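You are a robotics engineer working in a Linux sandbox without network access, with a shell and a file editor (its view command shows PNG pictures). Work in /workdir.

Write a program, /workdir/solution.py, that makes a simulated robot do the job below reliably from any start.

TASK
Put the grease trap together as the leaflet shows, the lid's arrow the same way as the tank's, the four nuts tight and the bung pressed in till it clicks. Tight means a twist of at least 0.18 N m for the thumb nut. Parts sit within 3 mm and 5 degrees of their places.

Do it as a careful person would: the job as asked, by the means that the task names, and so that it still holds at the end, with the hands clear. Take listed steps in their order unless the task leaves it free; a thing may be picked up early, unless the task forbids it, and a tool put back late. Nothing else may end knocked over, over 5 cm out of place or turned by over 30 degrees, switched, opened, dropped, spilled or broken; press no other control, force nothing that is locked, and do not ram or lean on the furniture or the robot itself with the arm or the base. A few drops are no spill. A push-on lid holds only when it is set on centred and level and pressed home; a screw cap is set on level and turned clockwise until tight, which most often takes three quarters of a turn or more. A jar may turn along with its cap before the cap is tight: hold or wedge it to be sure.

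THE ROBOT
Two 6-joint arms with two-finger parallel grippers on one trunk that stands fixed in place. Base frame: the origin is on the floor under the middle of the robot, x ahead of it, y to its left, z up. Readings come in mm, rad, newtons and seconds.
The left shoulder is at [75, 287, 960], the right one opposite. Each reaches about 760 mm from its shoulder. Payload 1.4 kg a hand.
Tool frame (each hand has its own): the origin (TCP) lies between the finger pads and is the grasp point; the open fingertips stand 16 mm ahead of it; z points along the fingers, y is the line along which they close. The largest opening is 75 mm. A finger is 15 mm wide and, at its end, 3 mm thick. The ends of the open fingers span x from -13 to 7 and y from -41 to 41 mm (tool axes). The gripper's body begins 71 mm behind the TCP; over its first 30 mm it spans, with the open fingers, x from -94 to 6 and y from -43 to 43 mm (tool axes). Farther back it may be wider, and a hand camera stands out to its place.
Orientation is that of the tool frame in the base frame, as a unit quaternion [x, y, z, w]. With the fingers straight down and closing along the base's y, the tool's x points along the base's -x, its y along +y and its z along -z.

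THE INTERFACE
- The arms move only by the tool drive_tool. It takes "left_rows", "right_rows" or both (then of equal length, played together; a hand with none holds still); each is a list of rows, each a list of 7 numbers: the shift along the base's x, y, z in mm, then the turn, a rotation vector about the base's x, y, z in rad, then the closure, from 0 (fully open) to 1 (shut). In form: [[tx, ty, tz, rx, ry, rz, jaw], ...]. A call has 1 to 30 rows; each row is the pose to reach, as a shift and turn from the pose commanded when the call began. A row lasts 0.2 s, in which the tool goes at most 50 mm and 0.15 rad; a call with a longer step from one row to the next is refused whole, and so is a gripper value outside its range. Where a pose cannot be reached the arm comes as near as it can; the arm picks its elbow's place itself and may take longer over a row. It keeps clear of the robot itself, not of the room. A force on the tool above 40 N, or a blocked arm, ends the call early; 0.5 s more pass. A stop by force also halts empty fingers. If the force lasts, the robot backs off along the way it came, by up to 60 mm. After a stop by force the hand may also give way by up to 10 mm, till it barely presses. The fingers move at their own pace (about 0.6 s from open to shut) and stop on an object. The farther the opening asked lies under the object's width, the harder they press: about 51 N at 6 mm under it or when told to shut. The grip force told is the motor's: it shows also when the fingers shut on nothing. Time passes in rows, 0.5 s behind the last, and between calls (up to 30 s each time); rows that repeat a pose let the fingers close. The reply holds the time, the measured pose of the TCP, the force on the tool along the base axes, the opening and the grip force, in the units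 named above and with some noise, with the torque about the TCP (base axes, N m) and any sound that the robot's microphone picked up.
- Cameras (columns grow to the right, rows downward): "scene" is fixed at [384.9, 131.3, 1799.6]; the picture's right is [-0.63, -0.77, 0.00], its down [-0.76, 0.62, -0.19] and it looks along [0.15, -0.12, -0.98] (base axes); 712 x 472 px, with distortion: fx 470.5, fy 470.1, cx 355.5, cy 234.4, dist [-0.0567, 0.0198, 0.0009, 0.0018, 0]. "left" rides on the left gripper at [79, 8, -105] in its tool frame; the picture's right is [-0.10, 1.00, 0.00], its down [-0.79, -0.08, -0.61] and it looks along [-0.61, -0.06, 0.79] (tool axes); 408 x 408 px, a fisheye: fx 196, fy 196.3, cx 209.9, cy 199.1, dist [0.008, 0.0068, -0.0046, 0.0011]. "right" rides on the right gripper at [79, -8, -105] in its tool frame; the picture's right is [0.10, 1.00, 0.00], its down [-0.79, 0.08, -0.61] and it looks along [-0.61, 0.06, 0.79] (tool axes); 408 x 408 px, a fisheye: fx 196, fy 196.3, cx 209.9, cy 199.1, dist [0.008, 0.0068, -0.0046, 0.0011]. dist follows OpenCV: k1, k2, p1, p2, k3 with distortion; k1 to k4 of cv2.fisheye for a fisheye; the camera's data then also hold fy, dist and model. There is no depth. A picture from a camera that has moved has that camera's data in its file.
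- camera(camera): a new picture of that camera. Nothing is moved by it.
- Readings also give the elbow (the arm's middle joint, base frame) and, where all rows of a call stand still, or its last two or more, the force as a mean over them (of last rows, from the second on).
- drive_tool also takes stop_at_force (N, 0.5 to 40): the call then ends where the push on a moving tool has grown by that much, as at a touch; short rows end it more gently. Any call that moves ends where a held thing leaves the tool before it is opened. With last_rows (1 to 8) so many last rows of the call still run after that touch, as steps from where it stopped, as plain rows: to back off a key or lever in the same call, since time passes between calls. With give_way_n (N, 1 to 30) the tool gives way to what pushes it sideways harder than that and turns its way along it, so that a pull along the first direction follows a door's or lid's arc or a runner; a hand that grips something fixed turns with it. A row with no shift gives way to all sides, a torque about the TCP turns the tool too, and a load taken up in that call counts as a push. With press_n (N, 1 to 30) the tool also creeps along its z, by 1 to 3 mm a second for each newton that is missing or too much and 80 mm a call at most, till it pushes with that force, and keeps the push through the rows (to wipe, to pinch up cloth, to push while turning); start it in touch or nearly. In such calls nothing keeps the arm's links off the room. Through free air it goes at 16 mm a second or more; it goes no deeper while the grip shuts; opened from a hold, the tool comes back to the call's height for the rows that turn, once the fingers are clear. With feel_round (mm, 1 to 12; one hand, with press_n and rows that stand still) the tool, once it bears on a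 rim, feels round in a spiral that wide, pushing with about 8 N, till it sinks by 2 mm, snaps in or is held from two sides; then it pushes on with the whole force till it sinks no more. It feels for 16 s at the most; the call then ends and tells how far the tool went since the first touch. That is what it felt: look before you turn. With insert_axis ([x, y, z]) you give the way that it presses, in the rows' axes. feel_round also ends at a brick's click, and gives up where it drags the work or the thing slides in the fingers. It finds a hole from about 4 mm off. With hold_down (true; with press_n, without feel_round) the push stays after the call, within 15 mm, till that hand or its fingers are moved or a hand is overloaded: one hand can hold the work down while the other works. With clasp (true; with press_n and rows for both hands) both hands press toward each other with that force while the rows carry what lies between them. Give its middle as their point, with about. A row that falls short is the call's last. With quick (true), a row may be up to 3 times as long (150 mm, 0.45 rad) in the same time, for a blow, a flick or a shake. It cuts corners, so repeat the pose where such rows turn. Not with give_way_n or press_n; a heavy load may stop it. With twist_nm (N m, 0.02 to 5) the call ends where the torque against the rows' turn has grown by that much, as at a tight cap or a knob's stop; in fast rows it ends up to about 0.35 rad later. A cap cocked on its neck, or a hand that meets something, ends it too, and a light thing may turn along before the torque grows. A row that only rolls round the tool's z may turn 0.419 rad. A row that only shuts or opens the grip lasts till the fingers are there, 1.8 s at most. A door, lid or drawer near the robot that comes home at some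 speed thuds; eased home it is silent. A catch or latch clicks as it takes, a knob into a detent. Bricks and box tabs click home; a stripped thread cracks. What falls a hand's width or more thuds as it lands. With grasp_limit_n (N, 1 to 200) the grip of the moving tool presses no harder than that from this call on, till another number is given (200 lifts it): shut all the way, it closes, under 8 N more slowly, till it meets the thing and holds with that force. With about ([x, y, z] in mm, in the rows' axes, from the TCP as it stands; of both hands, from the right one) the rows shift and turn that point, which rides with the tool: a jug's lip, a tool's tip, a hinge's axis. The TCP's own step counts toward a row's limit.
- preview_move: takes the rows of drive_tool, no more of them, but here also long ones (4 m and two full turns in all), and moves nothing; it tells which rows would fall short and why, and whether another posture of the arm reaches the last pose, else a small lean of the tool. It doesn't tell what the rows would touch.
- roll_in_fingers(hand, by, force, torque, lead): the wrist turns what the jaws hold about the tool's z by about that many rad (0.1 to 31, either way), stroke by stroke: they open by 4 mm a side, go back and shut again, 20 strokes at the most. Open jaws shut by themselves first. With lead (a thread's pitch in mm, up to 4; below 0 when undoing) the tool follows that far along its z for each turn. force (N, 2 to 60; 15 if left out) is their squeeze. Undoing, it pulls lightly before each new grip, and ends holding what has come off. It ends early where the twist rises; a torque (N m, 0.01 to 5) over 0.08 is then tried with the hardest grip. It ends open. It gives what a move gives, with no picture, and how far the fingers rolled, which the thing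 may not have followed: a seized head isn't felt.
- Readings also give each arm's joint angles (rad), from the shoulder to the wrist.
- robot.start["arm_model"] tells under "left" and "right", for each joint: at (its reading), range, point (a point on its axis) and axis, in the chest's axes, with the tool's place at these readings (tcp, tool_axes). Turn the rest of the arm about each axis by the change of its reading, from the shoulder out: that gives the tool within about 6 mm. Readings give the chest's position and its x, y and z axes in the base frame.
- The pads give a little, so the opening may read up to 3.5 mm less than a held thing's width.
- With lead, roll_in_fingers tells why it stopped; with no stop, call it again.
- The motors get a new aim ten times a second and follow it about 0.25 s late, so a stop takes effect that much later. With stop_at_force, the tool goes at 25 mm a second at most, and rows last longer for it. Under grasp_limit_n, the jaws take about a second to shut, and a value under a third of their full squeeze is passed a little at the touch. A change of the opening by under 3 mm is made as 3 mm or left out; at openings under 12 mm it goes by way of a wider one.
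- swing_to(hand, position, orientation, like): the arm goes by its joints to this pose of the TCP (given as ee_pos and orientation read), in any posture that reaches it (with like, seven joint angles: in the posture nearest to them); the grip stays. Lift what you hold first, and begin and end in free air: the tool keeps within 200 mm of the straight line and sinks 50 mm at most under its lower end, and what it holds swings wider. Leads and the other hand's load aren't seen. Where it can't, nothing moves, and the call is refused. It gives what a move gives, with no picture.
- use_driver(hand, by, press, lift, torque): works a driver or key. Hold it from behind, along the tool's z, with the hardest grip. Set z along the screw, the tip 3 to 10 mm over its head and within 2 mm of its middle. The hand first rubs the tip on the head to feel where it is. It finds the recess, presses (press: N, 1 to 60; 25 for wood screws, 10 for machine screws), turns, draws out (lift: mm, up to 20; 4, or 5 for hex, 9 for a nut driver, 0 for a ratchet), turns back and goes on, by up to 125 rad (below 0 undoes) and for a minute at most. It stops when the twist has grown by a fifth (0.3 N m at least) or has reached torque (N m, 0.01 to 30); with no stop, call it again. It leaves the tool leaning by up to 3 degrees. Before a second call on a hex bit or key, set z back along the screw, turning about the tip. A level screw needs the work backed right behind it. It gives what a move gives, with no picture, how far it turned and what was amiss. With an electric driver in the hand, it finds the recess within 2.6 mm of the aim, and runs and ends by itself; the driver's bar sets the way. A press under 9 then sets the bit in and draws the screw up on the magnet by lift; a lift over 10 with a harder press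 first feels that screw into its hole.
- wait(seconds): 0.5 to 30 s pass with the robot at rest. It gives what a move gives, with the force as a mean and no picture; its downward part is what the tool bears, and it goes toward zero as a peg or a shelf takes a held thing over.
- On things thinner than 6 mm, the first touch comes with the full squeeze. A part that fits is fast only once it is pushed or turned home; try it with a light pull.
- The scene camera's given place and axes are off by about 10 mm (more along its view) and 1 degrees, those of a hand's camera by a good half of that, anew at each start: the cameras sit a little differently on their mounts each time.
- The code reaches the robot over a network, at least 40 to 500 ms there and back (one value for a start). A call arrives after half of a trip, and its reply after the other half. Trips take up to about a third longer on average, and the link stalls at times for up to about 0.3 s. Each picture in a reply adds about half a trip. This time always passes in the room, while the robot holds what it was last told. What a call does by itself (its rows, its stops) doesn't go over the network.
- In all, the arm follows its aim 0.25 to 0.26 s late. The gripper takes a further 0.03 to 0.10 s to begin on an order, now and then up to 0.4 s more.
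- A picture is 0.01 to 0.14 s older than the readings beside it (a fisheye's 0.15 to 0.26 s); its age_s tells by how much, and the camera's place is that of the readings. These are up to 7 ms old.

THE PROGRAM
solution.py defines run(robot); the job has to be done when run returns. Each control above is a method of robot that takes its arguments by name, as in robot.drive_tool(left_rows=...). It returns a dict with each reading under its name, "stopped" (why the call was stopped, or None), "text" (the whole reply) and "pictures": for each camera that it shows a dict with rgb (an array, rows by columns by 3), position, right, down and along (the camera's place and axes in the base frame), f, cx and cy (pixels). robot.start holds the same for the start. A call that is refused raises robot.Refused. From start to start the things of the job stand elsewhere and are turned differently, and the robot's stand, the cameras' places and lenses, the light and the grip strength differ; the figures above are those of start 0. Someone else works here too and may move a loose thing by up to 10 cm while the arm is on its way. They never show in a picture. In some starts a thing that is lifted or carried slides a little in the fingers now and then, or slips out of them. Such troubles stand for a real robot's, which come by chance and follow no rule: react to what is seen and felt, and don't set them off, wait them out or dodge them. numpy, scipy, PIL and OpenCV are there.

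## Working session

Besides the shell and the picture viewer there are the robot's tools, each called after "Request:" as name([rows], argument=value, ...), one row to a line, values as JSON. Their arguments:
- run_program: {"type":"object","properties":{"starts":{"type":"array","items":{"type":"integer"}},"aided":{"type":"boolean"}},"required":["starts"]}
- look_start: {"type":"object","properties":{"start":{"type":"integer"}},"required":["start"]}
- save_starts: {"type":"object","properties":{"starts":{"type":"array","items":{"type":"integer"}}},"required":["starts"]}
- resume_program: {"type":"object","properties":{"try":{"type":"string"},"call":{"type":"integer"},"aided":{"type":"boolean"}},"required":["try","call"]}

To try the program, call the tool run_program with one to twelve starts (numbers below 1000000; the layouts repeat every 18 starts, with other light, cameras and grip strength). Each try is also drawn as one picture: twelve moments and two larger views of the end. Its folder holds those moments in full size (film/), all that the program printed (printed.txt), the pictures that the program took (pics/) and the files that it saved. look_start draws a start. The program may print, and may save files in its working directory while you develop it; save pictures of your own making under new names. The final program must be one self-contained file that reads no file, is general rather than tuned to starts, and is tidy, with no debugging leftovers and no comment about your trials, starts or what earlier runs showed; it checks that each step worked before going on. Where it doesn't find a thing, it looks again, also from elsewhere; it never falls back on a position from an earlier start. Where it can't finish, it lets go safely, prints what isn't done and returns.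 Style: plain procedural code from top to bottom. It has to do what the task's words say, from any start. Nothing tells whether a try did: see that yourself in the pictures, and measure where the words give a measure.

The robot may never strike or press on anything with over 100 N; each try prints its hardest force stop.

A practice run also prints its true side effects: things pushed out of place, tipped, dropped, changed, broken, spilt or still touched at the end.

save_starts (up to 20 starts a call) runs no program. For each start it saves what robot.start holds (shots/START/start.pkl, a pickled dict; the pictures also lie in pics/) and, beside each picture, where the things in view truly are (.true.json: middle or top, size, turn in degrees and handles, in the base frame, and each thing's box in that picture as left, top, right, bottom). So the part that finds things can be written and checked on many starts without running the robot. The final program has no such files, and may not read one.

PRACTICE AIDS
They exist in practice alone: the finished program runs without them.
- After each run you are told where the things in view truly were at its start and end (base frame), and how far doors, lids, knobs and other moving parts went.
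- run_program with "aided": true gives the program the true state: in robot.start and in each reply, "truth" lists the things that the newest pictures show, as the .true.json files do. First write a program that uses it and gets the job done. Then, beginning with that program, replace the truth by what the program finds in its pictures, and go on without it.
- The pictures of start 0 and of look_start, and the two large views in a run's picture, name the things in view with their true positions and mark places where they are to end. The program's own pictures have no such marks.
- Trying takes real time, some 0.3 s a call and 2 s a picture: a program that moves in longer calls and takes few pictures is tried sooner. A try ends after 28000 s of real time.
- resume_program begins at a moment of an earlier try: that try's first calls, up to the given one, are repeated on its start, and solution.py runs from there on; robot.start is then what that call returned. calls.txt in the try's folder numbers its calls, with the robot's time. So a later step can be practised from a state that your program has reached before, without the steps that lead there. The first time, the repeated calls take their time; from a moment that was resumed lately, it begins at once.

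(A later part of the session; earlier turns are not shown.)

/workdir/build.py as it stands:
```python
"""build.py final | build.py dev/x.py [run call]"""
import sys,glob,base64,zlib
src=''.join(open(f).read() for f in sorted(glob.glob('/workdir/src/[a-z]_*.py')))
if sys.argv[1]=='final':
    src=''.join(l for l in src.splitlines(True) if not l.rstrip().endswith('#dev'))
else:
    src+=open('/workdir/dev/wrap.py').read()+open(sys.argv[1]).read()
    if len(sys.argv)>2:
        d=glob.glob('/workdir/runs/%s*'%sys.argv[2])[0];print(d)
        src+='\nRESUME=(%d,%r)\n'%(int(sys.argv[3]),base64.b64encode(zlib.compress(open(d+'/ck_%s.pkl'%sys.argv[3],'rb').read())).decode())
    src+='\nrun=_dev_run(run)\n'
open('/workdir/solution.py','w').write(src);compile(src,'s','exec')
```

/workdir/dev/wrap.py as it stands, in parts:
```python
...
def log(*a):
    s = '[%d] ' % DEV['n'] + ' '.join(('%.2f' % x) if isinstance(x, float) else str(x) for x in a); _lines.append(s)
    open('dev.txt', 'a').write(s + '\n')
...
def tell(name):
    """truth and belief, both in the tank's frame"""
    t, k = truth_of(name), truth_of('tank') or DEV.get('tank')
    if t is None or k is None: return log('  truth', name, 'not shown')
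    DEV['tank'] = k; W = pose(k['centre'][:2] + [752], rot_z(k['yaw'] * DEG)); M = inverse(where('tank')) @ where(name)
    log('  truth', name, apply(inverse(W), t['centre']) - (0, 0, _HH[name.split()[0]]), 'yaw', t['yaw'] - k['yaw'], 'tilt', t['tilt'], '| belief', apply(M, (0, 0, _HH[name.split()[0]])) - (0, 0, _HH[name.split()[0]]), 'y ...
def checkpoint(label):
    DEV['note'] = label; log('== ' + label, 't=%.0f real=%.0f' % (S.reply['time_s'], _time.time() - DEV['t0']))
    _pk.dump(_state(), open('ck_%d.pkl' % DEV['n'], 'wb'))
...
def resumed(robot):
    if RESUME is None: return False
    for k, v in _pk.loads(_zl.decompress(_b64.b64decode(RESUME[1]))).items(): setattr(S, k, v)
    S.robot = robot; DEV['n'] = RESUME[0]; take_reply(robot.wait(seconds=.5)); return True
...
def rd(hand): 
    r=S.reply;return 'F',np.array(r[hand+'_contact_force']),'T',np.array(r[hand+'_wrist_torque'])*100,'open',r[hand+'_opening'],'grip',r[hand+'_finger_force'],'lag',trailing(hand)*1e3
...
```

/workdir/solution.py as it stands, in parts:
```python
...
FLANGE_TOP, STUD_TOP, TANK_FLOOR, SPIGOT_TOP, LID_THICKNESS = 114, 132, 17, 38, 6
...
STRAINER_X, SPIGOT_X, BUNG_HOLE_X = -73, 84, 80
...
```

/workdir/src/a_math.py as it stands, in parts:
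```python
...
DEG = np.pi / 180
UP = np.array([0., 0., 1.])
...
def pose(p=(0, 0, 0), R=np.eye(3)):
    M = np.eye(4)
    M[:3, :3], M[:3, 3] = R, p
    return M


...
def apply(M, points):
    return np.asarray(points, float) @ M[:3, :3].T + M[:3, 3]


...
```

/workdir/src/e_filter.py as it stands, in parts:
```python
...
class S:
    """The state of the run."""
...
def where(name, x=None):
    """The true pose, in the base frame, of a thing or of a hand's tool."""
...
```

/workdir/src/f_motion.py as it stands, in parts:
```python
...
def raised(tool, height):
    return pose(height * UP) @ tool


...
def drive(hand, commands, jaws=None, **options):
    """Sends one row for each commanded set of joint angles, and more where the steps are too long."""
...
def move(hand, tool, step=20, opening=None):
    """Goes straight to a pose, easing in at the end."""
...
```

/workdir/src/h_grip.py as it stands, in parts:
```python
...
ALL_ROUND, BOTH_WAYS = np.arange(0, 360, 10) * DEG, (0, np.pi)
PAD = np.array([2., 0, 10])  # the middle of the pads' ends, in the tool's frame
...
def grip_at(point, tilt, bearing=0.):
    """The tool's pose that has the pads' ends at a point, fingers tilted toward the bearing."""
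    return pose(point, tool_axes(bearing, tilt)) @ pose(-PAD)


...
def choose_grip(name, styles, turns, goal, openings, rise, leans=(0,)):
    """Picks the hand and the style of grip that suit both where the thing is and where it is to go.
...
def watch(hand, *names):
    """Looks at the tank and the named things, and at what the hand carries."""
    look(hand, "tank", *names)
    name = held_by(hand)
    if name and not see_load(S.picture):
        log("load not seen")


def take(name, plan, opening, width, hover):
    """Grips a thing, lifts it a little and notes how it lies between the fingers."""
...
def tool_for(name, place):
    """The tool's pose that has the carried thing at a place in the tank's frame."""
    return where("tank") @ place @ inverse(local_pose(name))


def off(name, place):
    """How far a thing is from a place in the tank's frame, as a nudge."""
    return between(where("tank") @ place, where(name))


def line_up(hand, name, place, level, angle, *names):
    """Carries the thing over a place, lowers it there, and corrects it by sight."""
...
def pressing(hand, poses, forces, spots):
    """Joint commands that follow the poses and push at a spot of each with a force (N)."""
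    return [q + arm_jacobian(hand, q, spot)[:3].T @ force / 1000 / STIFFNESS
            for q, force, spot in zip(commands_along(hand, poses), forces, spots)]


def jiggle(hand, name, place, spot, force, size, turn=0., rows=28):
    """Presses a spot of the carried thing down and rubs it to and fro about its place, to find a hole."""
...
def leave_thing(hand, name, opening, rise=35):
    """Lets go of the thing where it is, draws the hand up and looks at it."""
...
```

```bash
cd /workdir && cat > dev/b1.py <<'EOF'
def run(robot):
    resumed(robot); hand='left'; name='bung'
    move(hand,raised(where(hand),30),10)
    goal=pose((BUNG_HOLE_X,0,FLANGE_TOP+LID_THICKNESS-8))
    styles=[(grip_at((0,0,12.5+4.8*np.cos(t*DEG)+5.4*np.sin(t*DEG)),t*DEG),t*.15) for t in range(0,41,5)]
    plan=choose_grip(name,styles,ALL_ROUND,goal,(36,30),30)
    log(name, plan[:3], apply(plan[3], PAD), np.arccos(-plan[3][2, 2]) / DEG)
    hand=take(name,plan,36,17.6,25)
    line_up(hand,name,raised(goal,12),.6,.02,'lid');checkpoint('over hole')
    for k in range(2):
        jiggle(hand,name,raised(goal,7),(0,0,0),2,1.8,rows=20);watch(hand,'lid');tell(name);log(off(name,goal)*(1,1,1,57,57,57),*rd(hand))
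    checkpoint('in hole')
    for f in (5,8,11,14,18,22,26,30):
        drive(hand,pressing(hand,[tool_for(name,goal)]*2,[-f*UP]*2,[where(name)[:3,3]]*2))
        watch(hand,'lid');tell(name);log(f,off(name,goal)*(1,1,1,57,57,57),*rd(hand),[k for k in S.reply if not k.startswith(('left','right'))])
        if 'click' in S.reply['text']: break
    leave_thing(hand,name,30,25)
EOF
python3 build.py dev/b1.py 023_start11 282
```

```text
/workdir/runs/023_start11
```

Request:
resume_program(try="023_start11", call=282, aided=true)

```text
start 11: the program ran to its end; ended at 554 s after 59 calls; force stops 0; side effects: none; picture: runs/026_start11/film.png
truly, at the start (base frame, mm): grease trap tank middle [445.0, -15.0, 818.0], turned -87.0 degrees; perforated screen middle [486.0, -303.0, 797.0], turned -87.0 degrees; arched baffle middle [480.0, -204.0, 798.0], turned -87.0 degrees; low weir middle [483.0, -254.0, 788.0], turned -87.0 degrees; crumb strainer middle [341.0, -237.0, 798.0], turned 3.0 degrees; outlet pipe middle [347.0, -346.0, 792.0], turned -87.0 degrees; trap lid middle [388.0, 244.0, 768.0], turned 3.0 degrees; thumb nut middle [291.0, 101.0, 761.0], turned -87.0 degrees; thumb nut middle [295.0, 41.0, 761.0], turned -87.0 degrees; thumb nut middle [298.0, -19.0, 761.0], turned -87.0 degrees; thumb nut middle [302.0, -79.0, 761.0], turned -87.0 degrees; inspection bung middle [305.0, -139.0, 765.0], turned -87.0 degrees; white parts board middle [403.0, -18.0, 754.0], turned -87.0 degrees
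truly, at the end (base frame, mm): grease trap tank middle [445.0, -15.0, 818.0], turned -87.0 degrees; trap lid middle [446.0, -16.0, 881.0], turned -87.0 degrees; thumb nut middle [513.0, 97.0, 880.0], turned -127.0 degrees; thumb nut middle [295.0, 41.0, 761.0], turned -87.0 degrees; thumb nut middle [298.0, -19.0, 761.0], turned -87.0 degrees; thumb nut middle [302.0, -79.0, 761.0], turned -87.0 degrees; inspection bung middle [450.0, -96.0, 878.0], turned -126.0 degrees; white parts board middle [403.0, -18.0, 754.0], turned -87.0 degrees; grease trap leaflet middle [767.0, 1.0, 873.0], turned -97.0 degrees; tart middle [516.0, 433.0, 754.0], turned 147.0 degrees; tart middle [516.0, 516.0, 754.0], turned 90.0 degrees; tart middle [600.0, 432.0, 754.0], turned -99.0 degrees; pizza box left front ear middle [481.0, 664.0, 741.0], turned to -0.0 degrees (shut 90.0, open 0.0); tart middle [600.0, 515.0, 754.0], turned -156.0 degrees; baking tray middle [600.0, 474.0, 744.0], turned 90.0 degrees
truly, parts that move: pizza box left front ear turns from 90 (shut) to 0 (open) degrees: -0 at the start, -0 to -0 on the way, -0 at the end
```

```bash
cd /workdir && grep -v "None \[\|see [a-z]* [tlb][aio]" runs/026_start11/dev.txt | cut -c1-290
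```

```text
[284] bung (np.float64(23.964896127803417), 'right', 0) [ 0.   0.  17.8] 5.00
[287]   see right bung True 55 0.84 [-0.2  0.1  0.1 -0.  -0.  -0. ]
[287]   truth bung [ 116.5 -146.3    0.5] yaw 0.00 tilt 0 | belief [ 115.2 -146.6   -0.2] yaw 0.1 tilt 0.1
[289]   see right bung True 62 0.84 [ 0.3 -0.  -0.  -0.  -0.   0.1]
[289]   truth bung [ 116.5 -146.3    0.5] yaw 0.00 tilt 0 | belief [ 115.2 -146.7   -0.2] yaw 0.1 tilt 0.1
[292]   see right bung True 69 0.84 [ 0.  -0.1  0.2  0.   0.   0. ]
[292]   truth bung [ 116.5 -146.3    0.5] yaw 0.00 tilt 0 | belief [ 115.2 -146.7   -0. ] yaw 0.1 tilt 0.1
[295]   see right bung True 71 0.83 [ 0.1 -0.1  0.2  0.  -0.  -0. ]
[295] lies [ 0.1 -0.2  1.   0.2 -0.1  0. ]
[296] shut F [ 0.2  1.3 -0.3] T [2. 0. 6.] open 14.60 grip 55.60 lag [ -4.9 -12.7  -3.    1.8   7.2   2. ]
[297] lifted F [ 0.4  0.7 -1.8] T [ 0. -3. -4.] open 14.60 grip 55.80 lag [  1.  -13.  -10.    9.1   3.7   1.7]
[298]   see right bung True 39 0.76 [-0.3  0.2  0.1  0.2  0.3 -0. ]
[298]   truth bung [ 115.6 -144.2   29.5] yaw 0.00 tilt 0 | belief [ 114.5 -145.3   29.4] yaw 40.0 tilt 0.7
[300]   load bung 43 0.85 moved 0.61 [ 1.6 -1.3  1.7 -0.2 -0.2  0. ]
[302]   load bung 40 0.89 moved 0.46 [ 1.2 -1.   1.1 -0.6 -0.6  0. ]
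[302]   truth bung [ 83.1  -0.3 121.5] yaw -40.00 tilt 1 | belief [ 81.6  -0.7 121.3] yaw -0.4 tilt 0.3
[307]   load bung 42 0.86 moved 0.43 [ 1.2 -1.   1.2 -0.2 -0.3  0. ]
[307]   truth bung [ 82.1   0.7 124.5] yaw -40.00 tilt 0 | belief [ 81.5   0.8 124.2] yaw -0.2 tilt 0.4
[309]   load bung 41 0.89 moved 0.73 [ 1.5 -1.2  1.7  0.   0.  -0. ]
[309]   truth bung [ 82.1   0.7 125.5] yaw -40.00 tilt 0 | belief [ 82.1  -0.9 126.3] yaw -0.4 tilt 0.5
[314]   load bung 43 0.85 moved 0.08 [ 0.1 -0.1  0.2 -0.2 -0.2  0. ]
[314]   truth bung [ 80.2   1.8 122.5] yaw -39.00 tilt 1 | belief [ 81.1  -0.1 123.7] yaw -0.1 tilt 0.6
[318] == over hole t=524 real=37
[320]   load bung 42 0.87 moved 0.19 [ 0.1  0.   0.  -0.4 -0.5 -0. ]
[320]   truth bung [ 81.2   1.8 119.5] yaw -39.00 tilt 1 | belief [ 81.5   0.3 121.3] yaw 0.1 tilt 0.3
[320] [ 1.5  0.4  9.3  0.3 -0.1  0.1] F [2.6 0.5 3. ] T [1. 5. 3.] open 16.30 grip 55.90 lag [  4.2  11.4  -0.7  -6.8 -10.2   8.6]
[322]   load bung 42 0.89 moved 0.20 [ 0.  -0.  -0.1 -0.6 -0.6  0. ]
[322]   truth bung [ 81.2   1.8 118.5] yaw -39.00 tilt 1 | belief [ 81.9   0.1 120.2] yaw 0.1 tilt 0.1
[322] [1.9 0.1 8.2 0.1 0.  0.1] F [5.8 2.  3.3] T [-8.  0.  6.] open 16.30 grip 56.20 lag [  1.4   1.3  15.6   3.9 -13.1   3.8]
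[322] == in hole t=534 real=50
[324]   load bung 41 0.88 moved 0.19 [-0.5  0.4 -0.5  0.2  0.2  0. ]
[324]   truth bung [ 81.2   1.8 115.5] yaw -39.00 tilt 0 | belief [ 81.2  -0.3 116.9] yaw 0.1 tilt 0.5
[324] 5 [ 1.2 -0.2  4.9  0.5  0.2  0.1] F [-3.4 -2.8  8.5] T [ 3. -5.  5.] open 16.30 grip 56.10 lag [  6.1  54.8  15.7 -26.2 -12.4   9.1] ['stopped', 'text', 'time_s', 'chest position', 'chest axes', 'truth', 'pictures']
[326]   load bung 41 0.89 moved 0.22 [-0.3  0.3 -0.3 -0.  -0.  -0. ]
[326]   truth bung [ 81.2   1.8 115.5] yaw -39.00 tilt 0 | belief [ 81.   -0.3 116.9] yaw 0.1 tilt 0.4
[326] 8 [ 1.  -0.3  4.9  0.3  0.2  0.1] F [-3.9 -2.5  9.3] T [-2. -5.  4.] open 16.30 grip 56.20 lag [  2.8  66.6   6.2 -40.2 -14.8   8.3] ['stopped', 'text', 'time_s', 'chest position', 'chest axes', 'truth', 'pictures']
[328]   load bung 41 0.88 moved 0.14 [-0.4  0.3 -0.5 -0.1 -0.2  0. ]
[328]   truth bung [ 81.2   1.8 115.5] yaw -39.00 tilt 1 | belief [ 80.5  -0.5 116.6] yaw 0.1 tilt 0.2
[328] 11 [ 0.5 -0.4  4.6  0.2  0.   0.1] F [-1.4 -1.6 13.7] T [-3.  6.  5.] open 16.30 grip 56.10 lag [  1.   77.3  26.6 -62.5 -16.4   7. ] ['stopped', 'text', 'time_s', 'chest position', 'chest axes', 'truth', 'pictures']
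[329] !! heard: snap
[330]   load bung 42 0.89 moved 0.33 [-0.8  0.6 -0.8 -0.   0.1  0. ]
[330]   truth bung [ 81.2   1.8 112.5] yaw -39.00 tilt 1 | belief [ 81.7  -0.  113.3] yaw -0.2 tilt 0.0
[330] 14 [ 1.7 -0.   1.3 -0.   0.  -0.2] F [ 2.1  0.6 17.2] T [2. 7. 0.] open 16.30 grip 55.70 lag [  1.6  87.5  48.3 -68.6 -21.    3.6] ['stopped', 'text', 'time_s', 'chest position', 'chest axes', 'heard', 'truth', 'pictures']
[332]   load bung 41 0.89 moved 0.35 [-0.6  0.5 -0.9 -0.4 -0.5  0. ]
[332]   truth bung [ 81.2   1.8 112.5] yaw -39.00 tilt 1 | belief [ 81.   -0.3 113.2] yaw -0.2 tilt 0.0
[332] 18 [ 1.  -0.3  1.2 -0.  -0.  -0.1] F [-0.3 -2.5 19. ] T [ 2. -8.  0.] open 16.30 grip 56.10 lag [  5.4 107.6  54.2 -85.7 -32.6  -2.2] ['stopped', 'text', 'time_s', 'chest position', 'chest axes', 'truth', 'pictures']
[334]   load bung 48 0.87 moved 1.57 [ 1.6 -1.3  0.1 -5.8 -7.  -0. ]
[334]   truth bung [ 81.2   1.8 112.5] yaw -39.00 tilt 1 | belief [ 81.5  -0.2 112.5] yaw 0.3 tilt 9.2
[334] 22 [ 3.  -1.4  0.6 -5.8 -7.  -0.1] F [-1.2 -0.5 24.3] T [-3. -2. -2.] open 16.30 grip 55.80 lag [   3.2  127.3   62.6 -100.7  -36.7   -9.4] ['stopped', 'text', 'time_s', 'chest position', 'chest axes', 'truth', 'pictures']
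[336]   load bung 48 0.85 moved 0.44 [ 0.9 -0.7  0.2 -2.  -2.5  0. ]
[336]   truth bung [ 82.1   0.7 113.5] yaw -39.00 tilt 6 | belief [ 82.1  -0.8 113.7] yaw 0.6 tilt 1.1
[336] 26 [ 2.3 -0.7  1.7  0.5 -1.   0.6] F [ 1.   2.4 24. ] T [-37.  20.  -3.] open 16.30 grip 56.00 lag [ -9.2 121.2  83.1 -16.5 -21.   -3.6] ['stopped', 'text', 'time_s', 'chest position', 'chest axes', 'truth', 'pictures']
[338]   load bung 32 0.80 moved 0.78 [ 0.5 -0.5 -0.2 -2.5 -3.2 -0. ]
[338]   truth bung [ 82.1   0.7 113.5] yaw -39.00 tilt 6 | belief [ 81.9  -1.  110.2] yaw 0.5 tilt 5.0
[338] 30 [ 2.8 -1.6 -1.7 -2.7 -4.1  0.4] F [-4.3 -0.4 30. ] T [-30.   0.   6.] open 16.30 grip 55.70 lag [ -7.5 158.   78.2 -32.9 -18.1   3.6] ['stopped', 'text', 'time_s', 'chest position', 'chest axes', 'truth', 'pictures']
[341]   see right bung True 28 0.74 [ 1.2  0.9 -2.1 -0.3  0.1 -0. ]
[341]   truth bung [ 81.2   0.8 113.5] yaw -39.00 tilt 3 | belief [ 83.2  -0.1 108.3] yaw 0.5 tilt 5.1
[341] end real=73
```

```bash
cd /workdir; ls; ls src dev; wc -l src/*.py
```

```text
ba0.py
build.py
dev
exp
fing.pkl
fing.py
geo.pkl
geo.py
geoF.pkl
kin.py
lay.pkl
lib.py
pics
runs
s1.py
s10.py
s11.py
s12.py
s13.py
s14.py
s15.py
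s16.py
s17.py
s18.py
s2.py
s3.py
s4.py
s5.py
s6.py
s7.py
s7b.py
s8.py
s9.py
shots
show.py
solution.py
src
start0
tl.py
v
vis0.py
dev:
b1.py
common.py
l1.py
l2.py
n1.py
n2.py
n3.py
n4.py
n5.py
n6.py
p1.py
t1.py
wrap.py

src:
a_math.py
b_shapes.py
c_vision.py
d_things.py
e_filter.py
f_motion.py
g_survey.py
h_grip.py
i_steps.py
   74 src/a_math.py
  103 src/b_shapes.py
  164 src/c_vision.py
  179 src/d_things.py
  201 src/e_filter.py
  210 src/f_motion.py
   79 src/g_survey.py
  188 src/h_grip.py
  114 src/i_steps.py
 1312 total
```

```bash
cd /workdir; cat src/a_math.py src/b_shapes.py src/c_vision.py
```

```text
"""Assembles the grease trap: screen, baffle, weir, strainer, pipe, lid, four thumb nuts, bung.

Lengths are in mm, angles in rad, poses are 4 x 4 matrices.  Every thing is found by fitting the
edges of its known shape to the pictures.  One Kalman filter holds the poses of the things and the
errors of the arms and cameras, so each picture also makes the next move more exact.
"""
import cv2
import numpy as np
from scipy.ndimage import gaussian_filter1d
from scipy.spatial import ConvexHull
from scipy.spatial.transform import Rotation

DEG = np.pi / 180
UP = np.array([0., 0., 1.])
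RANDOM = np.random.default_rng(1)


# ---------------------------------------------------------------- poses

def rot_x(a):
    c, s = np.cos(a), np.sin(a)
    return np.array([[1, 0, 0], [0, c, -s], [0, s, c]])


def rot_y(a):
    c, s = np.cos(a), np.sin(a)
    return np.array([[c, 0, s], [0, 1, 0], [-s, 0, c]])


def rot_z(a):
    c, s = np.cos(a), np.sin(a)
    return np.array([[c, -s, 0], [s, c, 0], [0, 0, 1]])


def pose(p=(0, 0, 0), R=np.eye(3)):
    M = np.eye(4)
    M[:3, :3], M[:3, 3] = R, p
    return M


def inverse(M):
    return pose(-M[:3, :3].T @ M[:3, 3], M[:3, :3].T)


def apply(M, points):
    return np.asarray(points, float) @ M[:3, :3].T + M[:3, 3]


def nudge(v):
    """The pose that shifts by v[:3] and turns by the rotation vector v[3:]."""
    return pose(v[:3], cv2.Rodrigues(np.array(v[3:6], float))[0])


def turn_vector(R):
    return Rotation.from_matrix(R).as_rotvec()


def between(A, B):
    """The nudge, in the axes of A, that takes A to B."""
    M = inverse(A) @ B
    return np.r_[M[:3, 3], turn_vector(M[:3, :3])]


def unit(v):
    return v / (np.linalg.norm(v, axis=-1, keepdims=True) + 1e-12)


def heading(v):
    return np.arctan2(v[1], v[0])


def wrap(a):
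    return (a + np.pi) % (2 * np.pi) - np.pi


# ---------------------------------------------------------------- shapes
# A shape has edge samples, to be found in pictures, and convex solids, which hide and obstruct.
# Sample columns: point, tangent, normals of both faces, widths of both faces, length, kind, colour.

SHARP, SMOOTH, PRINTED = 0, 1, 2
ANY, RED, ORANGE = (0, 0, 0), (1, -.6, -.4), (.8, 0, -.8)
YELLOW, BLUE, DARK = (.5, .5, -1), (-1, 0, 1), (-.58, -.58, -.58)


def edge(a, b, n1, n2, w1, w2, kind, colour):
    length = np.linalg.norm(b - a)
    count = int(length / 2.03) + 1
    points = a + np.outer((np.arange(count) + .5) / count, b - a)
    rest = np.r_[(b - a) / length, n1, n2, w1, w2, length / count, kind, colour]
    return np.hstack([points, np.tile(rest, (count, 1))])


def rectangle(x0, x1, y0, y1, radius=0):
    corners = []
    for k, (x, y) in enumerate([(x1 - radius, y1 - radius), (x0 + radius, y1 - radius),
                                (x0 + radius, y0 + radius), (x1 - radius, y0 + radius)]):
        for a in (k + np.linspace(0, 1, 6 if radius else 1)) * np.pi / 2:
            corners.append((x + radius * np.cos(a), y + radius * np.sin(a)))
    return np.array(corners)


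def circle(radius, x=0, y=0, sides=28):
    a = np.arange(sides) * 2 * np.pi / sides
    return np.c_[x + radius * np.cos(a), y + radius * np.sin(a)]


def outline_edges(outline, z0, z1, colour=ANY, top=True, bottom=True, upright=True, rim=99):
    """Edges of an upright prism; a clockwise outline is a hole, and z0 == z1 is a printed mark."""
    ring = np.c_[outline, np.zeros(len(outline))]
    along = np.roll(ring, -1, 0) - ring
    size = np.linalg.norm(along, axis=1)
    out = np.cross(unit(along), UP)
    rim = min(rim, np.ptp(outline, axis=0).min())
    parts = []
    for k, a in enumerate(ring):
        b = a + along[k]
        if top:
            kind = PRINTED if z0 == z1 else SHARP
            parts.append(edge(a + z1 * UP, b + z1 * UP, UP, out[k], rim, z1 - z0, kind, colour))
        if bottom and z1 > z0:
            parts.append(edge(a + z0 * UP, b + z0 * UP, -UP, out[k], rim, z1 - z0, SHARP, colour))
        if upright and z1 > z0:
            kind = SMOOTH if out[k] @ out[k - 1] > .8 else SHARP
            parts.append(edge(a + z0 * UP, a + z1 * UP, out[k - 1], out[k], size[k - 1], size[k], kind, colour))
    return np.vstack(parts)


def hull(points):
    planes = ConvexHull(points).equations
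    return planes[np.unique(planes.round(4), axis=0, return_index=True)[1]]


def block(outline, z0, z1):
    return hull([(x, y, z) for x, y in outline for z in (z0, z1)])


def shape(edges=(), solids=()):
    return {"edges": np.vstack([np.zeros((0, 19)), *edges]), "solids": list(solids)}


def prism(outline, z0, z1, colour=ANY, **which):
    return shape([outline_edges(outline, z0, z1, colour, **which)],
                 [block(outline[::2] if len(outline) > 20 else outline, z0, z1)])


def mark(outline, z, colour=ANY):
    return shape([outline_edges(outline, z, z, colour)])


def rim(outline, z0, z1, width=99):
    return shape([outline_edges(outline[::-1], z0, z1, bottom=False, upright=False, rim=width)])


def walls(x0, y0, x1, y1, z0, z1):
    """Four solids that leave the middle, 2 * x0 by 2 * y0, free."""
    return shape(solids=[block(rectangle(*r), z0, z1) for r in
                         [(x0, x1, -y1, y1), (-x1, -x0, -y1, y1), (-x1, x1, y0, y1), (-x1, x1, -y1, -y0)]])


def plate(height, colour=ANY):
    """A thin plate; its corners count several times, as they alone show its height when it is seen edge-on."""
    part = prism(rectangle(-1.5, 1.5, -60.8, 60.8), 0, height, colour)
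    edges = part["edges"]
    corners = edges[abs(edges[:, 3]) > .9] * np.r_[0, np.ones(13), 2, np.ones(4)]
    return shape([edges, *[corners] * 3], part["solids"])


def placed(M, part):
    edges, R = part["edges"].copy(), M[:3, :3]
    edges[:, :12] = (edges[:, :12].reshape(-1, 3) @ R.T).reshape(-1, 12)
    edges[:, :3] += M[:3, 3]
    return shape([edges], [planes @ inverse(M) for planes in part["solids"]])


def joined(*parts):
    return shape([p["edges"] for p in parts], [s for p in parts for s in p["solids"]])


# ---------------------------------------------------------------- edges in pictures

def camera_pose(picture):
    u, _, v = np.linalg.svd(np.column_stack([picture["right"], picture["down"], picture["along"]]))
    return pose(picture["position"], u @ v)


def project(picture, X):
    """Pixels of points given in the camera's frame."""
    k = picture["dist"]
    if picture.get("model") == "fisheye":
        r = np.hypot(X[..., 0], X[..., 1]) + 1e-9
        t = np.arctan2(r, X[..., 2])
        s = t * np.polyval([k[3], k[2], k[1], k[0], 1], t * t) / r
        x, y = X[..., 0] * s, X[..., 1] * s
    else:
        a, b = X[..., 0] / X[..., 2], X[..., 1] / X[..., 2]
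        r2 = a * a + b * b
        s = np.polyval([k[4], k[1], k[0], 1], r2)
        x = a * s + 2 * k[2] * a * b + k[3] * (r2 + 2 * a * a)
        y = b * s + k[2] * (r2 + 2 * b * b) + 2 * k[3] * a * b
    return np.stack([picture["cx"] + picture["f"] * x, picture["cy"] + picture["fy"] * y], -1)


def hidden(points, solids, margin):
    """Which points (camera frame) lie behind one of the solids, grown by the margin."""
    if not solids or not len(points):
        return np.zeros(len(points), bool)
    planes = np.vstack(solids)
    first = np.cumsum([0] + [len(s) for s in solids[:-1]])
    slope = points @ planes[:, :3].T + 1e-9
    t = (margin - planes[:, 3]) / slope
    enter = np.maximum.reduceat(np.where(slope < 0, t, 0), first, axis=1)
    leave = np.minimum.reduceat(np.where(slope > 0, t, 1), first, axis=1)
    return (enter < leave).any(1)


def in_picture(picture, X, uv, border=6):
    height, width = picture["rgb"].shape[:2]
    inside = (uv > border).all(-1) & (uv < (width - border, height - border)).all(-1)
    if picture.get("model") == "fisheye":
        return inside & (np.hypot(uv[..., 0] - picture["cx"], uv[..., 1] - picture["cy"]) < 1.09 * picture["f"])
    return inside & (X[..., 2] > 0)


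def visible_samples(picture, part, M, blockers, spacing=3.):
    """The samples of a shape at pose M (camera frame) that should show, about `spacing` pixels apart."""
    seen = placed(M, part)
    e = seen["edges"]
    X, kind = e[:, :3], e[:, 15]
    sight, scale = -unit(X), picture["f"] / np.linalg.norm(X, axis=1)
    face1, face2 = (sight * e[:, 6:9]).sum(1), (sight * e[:, 9:12]).sum(1)
    contour = np.where(kind == PRINTED, face1 > .08, face1 * face2 < 0)
    crease = (kind == SHARP) & (np.minimum(face1 * e[:, 12], face2 * e[:, 13]) * scale > 2.5)
    uv = project(picture, X)
    step = (project(picture, X + .1 * e[:, 3:6]) - uv) * 10
    pixels = np.linalg.norm(step, axis=1) * e[:, 14]
    ids = np.flatnonzero((contour | crease) & in_picture(picture, X, uv))
    ids = ids[np.diff(np.floor(np.cumsum(pixels[ids]) / spacing), prepend=0) > 0]
    ids = ids[~hidden(X[ids], seen["solids"], -.25)]
    ids = ids[~hidden(X[ids], blockers, 0)]
    normal = unit(step[ids]) @ [[0, 1], [-1, 0]]
    outward = np.where(kind[ids, None] == PRINTED, 0, e[ids, 6:9]) + e[ids, 9:12]
    normal *= np.sign(((project(picture, X[ids] + .1 * outward) - uv[ids]) * normal).sum(1) + 1e-12)[:, None]
    jacobian = np.stack([((project(picture, apply(M @ nudge(d), part["edges"][ids, :3])) - uv[ids]) * normal).sum(1)
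                         for d in np.eye(6) * 1e-4], 1) * 1e4
    return {"ids": ids, "uv": uv[ids], "normal": normal, "jacobian": jacobian,
            "colour": e[ids, 16:19] * contour[ids, None], "weight": np.where(contour[ids], 1, .6)}


def edge_peaks(picture, samples, reach):
    """Offsets (pixels) and strengths of the edges that cross each sample's normal."""
    if "float" not in picture:
        picture["float"] = picture["rgb"].astype(np.float32)
    r = np.arange(-reach - 3, reach + 3.01, .5)
    normal = samples["normal"][:, None]
    line = samples["uv"][:, None] + r[:, None] * normal
    profile = 0
    for k in (-1.6, -.55, .55, 1.6):
        at = (line + k * normal @ [[0, 1], [-1, 0]]).astype(np.float32)
        profile = profile + cv2.remap(picture["float"], at, None, cv2.INTER_LINEAR, borderMode=cv2.BORDER_REPLICATE) / 4
    slope = gaussian_filter1d(profile, 1.3, axis=1, order=1) * 2
    signed = np.maximum(-(slope * samples["colour"][:, None]).sum(2), 0)
    e = np.where(samples["colour"].any(1)[:, None], signed, np.linalg.norm(slope, axis=2))
    before, here, after = e[:, 5:-7], e[:, 6:-6], e[:, 7:-5]
    peak = (here > before) & (here >= after)
    offset = r[6:-6] + np.where(peak, .25 * (after - before) / (2 * here - before - after + 1e-6), 0)
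    strongest = cv2.dilate(e, np.ones((1, 17), np.uint8))[:, 6:-6]
    strength = peak * here ** 2 / (here ** 2 + 5. ** 2) * np.sqrt(here / (strongest + 1e-6))
    order = np.argsort(-strength, axis=1)[:, :3 + reach // 2]
    return np.take_along_axis(offset, order, 1), np.take_along_axis(strength, order, 1)


def edge_odds(offset, strength, shift, blur, reach):
    """How much likelier than clutter each peak is for a sample that lies `shift` along its normal."""
    clutter = (strength.sum(-1, keepdims=True) + 1) / (2 * reach + 6)
    return strength * np.exp(-.5 * ((offset - shift) / blur) ** 2) / (2.5 * blur * clutter)


def search_edges(picture, samples, mean, cov):
    """Tries many nudges around the expected one and gives the best few that differ."""
    J = samples["jacobian"]
    spread = np.sqrt(np.quantile(((J @ cov) * J).sum(1), .97))
    reach = int(np.clip(3.5 * spread + 3, 5, 60))
    offset, strength = edge_peaks(picture, samples, reach)
    grid = np.arange(-reach, reach + .01, .5)
    prior, metric, worth = np.linalg.inv(cov), J.T @ J / len(J), min(.3, 60 / len(J))
    tries = mean + np.vstack([np.zeros(6), RANDOM.multivariate_normal(np.zeros(6), 1.5 * cov, 3000)])
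    blur = max(spread / 4, 1.2)
    for level in range(12):
        odds = edge_odds(offset[:, None], strength[:, None], grid[None, :, None], blur, reach).sum(2)
        table = np.pad(np.log(.4 + odds) * samples["weight"][:, None], ((0, 0), (1, 1)), constant_values=-.5)
        cells = np.clip(np.rint(2 * (tries @ J.T + reach)).astype(int) + 1, 0, len(grid) + 1)
        score = worth * table[np.arange(len(J)), cells].sum(1) - .5 * (((tries - mean) @ prior) * (tries - mean)).sum(1)
        order, best = np.argsort(-score)[:600], []
        while len(order) and len(best) < 12:
            best.append(tries[order[0]])
            apart = tries[order] - best[-1]
            order = order[((apart @ metric) * apart).sum(1) > (1.2 * blur) ** 2]
        if blur <= 1.2 and level >= 2:
            break
        local = np.linalg.inv(prior + metric / (.6 * blur) ** 2)
        steps = RANDOM.multivariate_normal(np.zeros(6), local, 120) * np.linspace(0, 1.3, 120)[:, None]
        tries = (np.array(best)[:, None] + steps).reshape(-1, 6)
        blur = max(blur * .75, 1.2)
    return best[:4]


def refine_edges(picture, part, expected, M, prior, blockers):
    """Settles the pose M on the nearest edges; None if too little of the shape shows."""
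    for blurs in ((1.6, 1.3, 1.1, 1.), (.9, .8, .7, .7, .7)):
        samples = visible_samples(picture, part, M, blockers)
        J, step = samples["jacobian"], np.zeros(6)
        if len(J) < 8:
            return None
        offset, strength = edge_peaks(picture, samples, 5)
        worth, away = min(.3, 60 / len(J)), between(expected, M)
        for blur in blurs:
            odds = edge_odds(offset, strength, (J @ step)[:, None], blur, 5)
            match = odds.sum(1) / (.4 + odds.sum(1))
            target = (odds * offset).sum(1) / (odds.sum(1) + 1e-9)
            weight = match * samples["weight"] * worth / .5 ** 2
            information = (J.T * weight) @ J
            pull = (J.T * weight) @ target
            step = np.linalg.solve(information + prior, pull - prior @ away)
        M = M @ nudge(step)
    away = between(expected, M)
    return {"pose": M, "information": information, "pull": pull - information @ step, "count": len(J),
            "match": np.average(match, weights=samples["weight"]), "samples": samples,
            "residual": target - J @ step, "matches": match,
            "score": worth * np.log(.4 + odds.sum(1)) @ samples["weight"] - .5 * away @ prior @ away}


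def fit_shape(picture, part, expected, cov, blockers):
    """Finds a shape near its expected pose (camera frame); cov is that of a nudge in its own axes."""
    samples = visible_samples(picture, part, expected, blockers, 4.)
    if len(samples["ids"]) < 8:
        return None
    prior = np.linalg.inv(cov)
    fits = [refine_edges(picture, part, expected, expected @ nudge(v), prior, blockers)
            for v in search_edges(picture, samples, np.zeros(6), cov)]
    return max(filter(None, fits), key=lambda fit: fit["score"], default=None)
```

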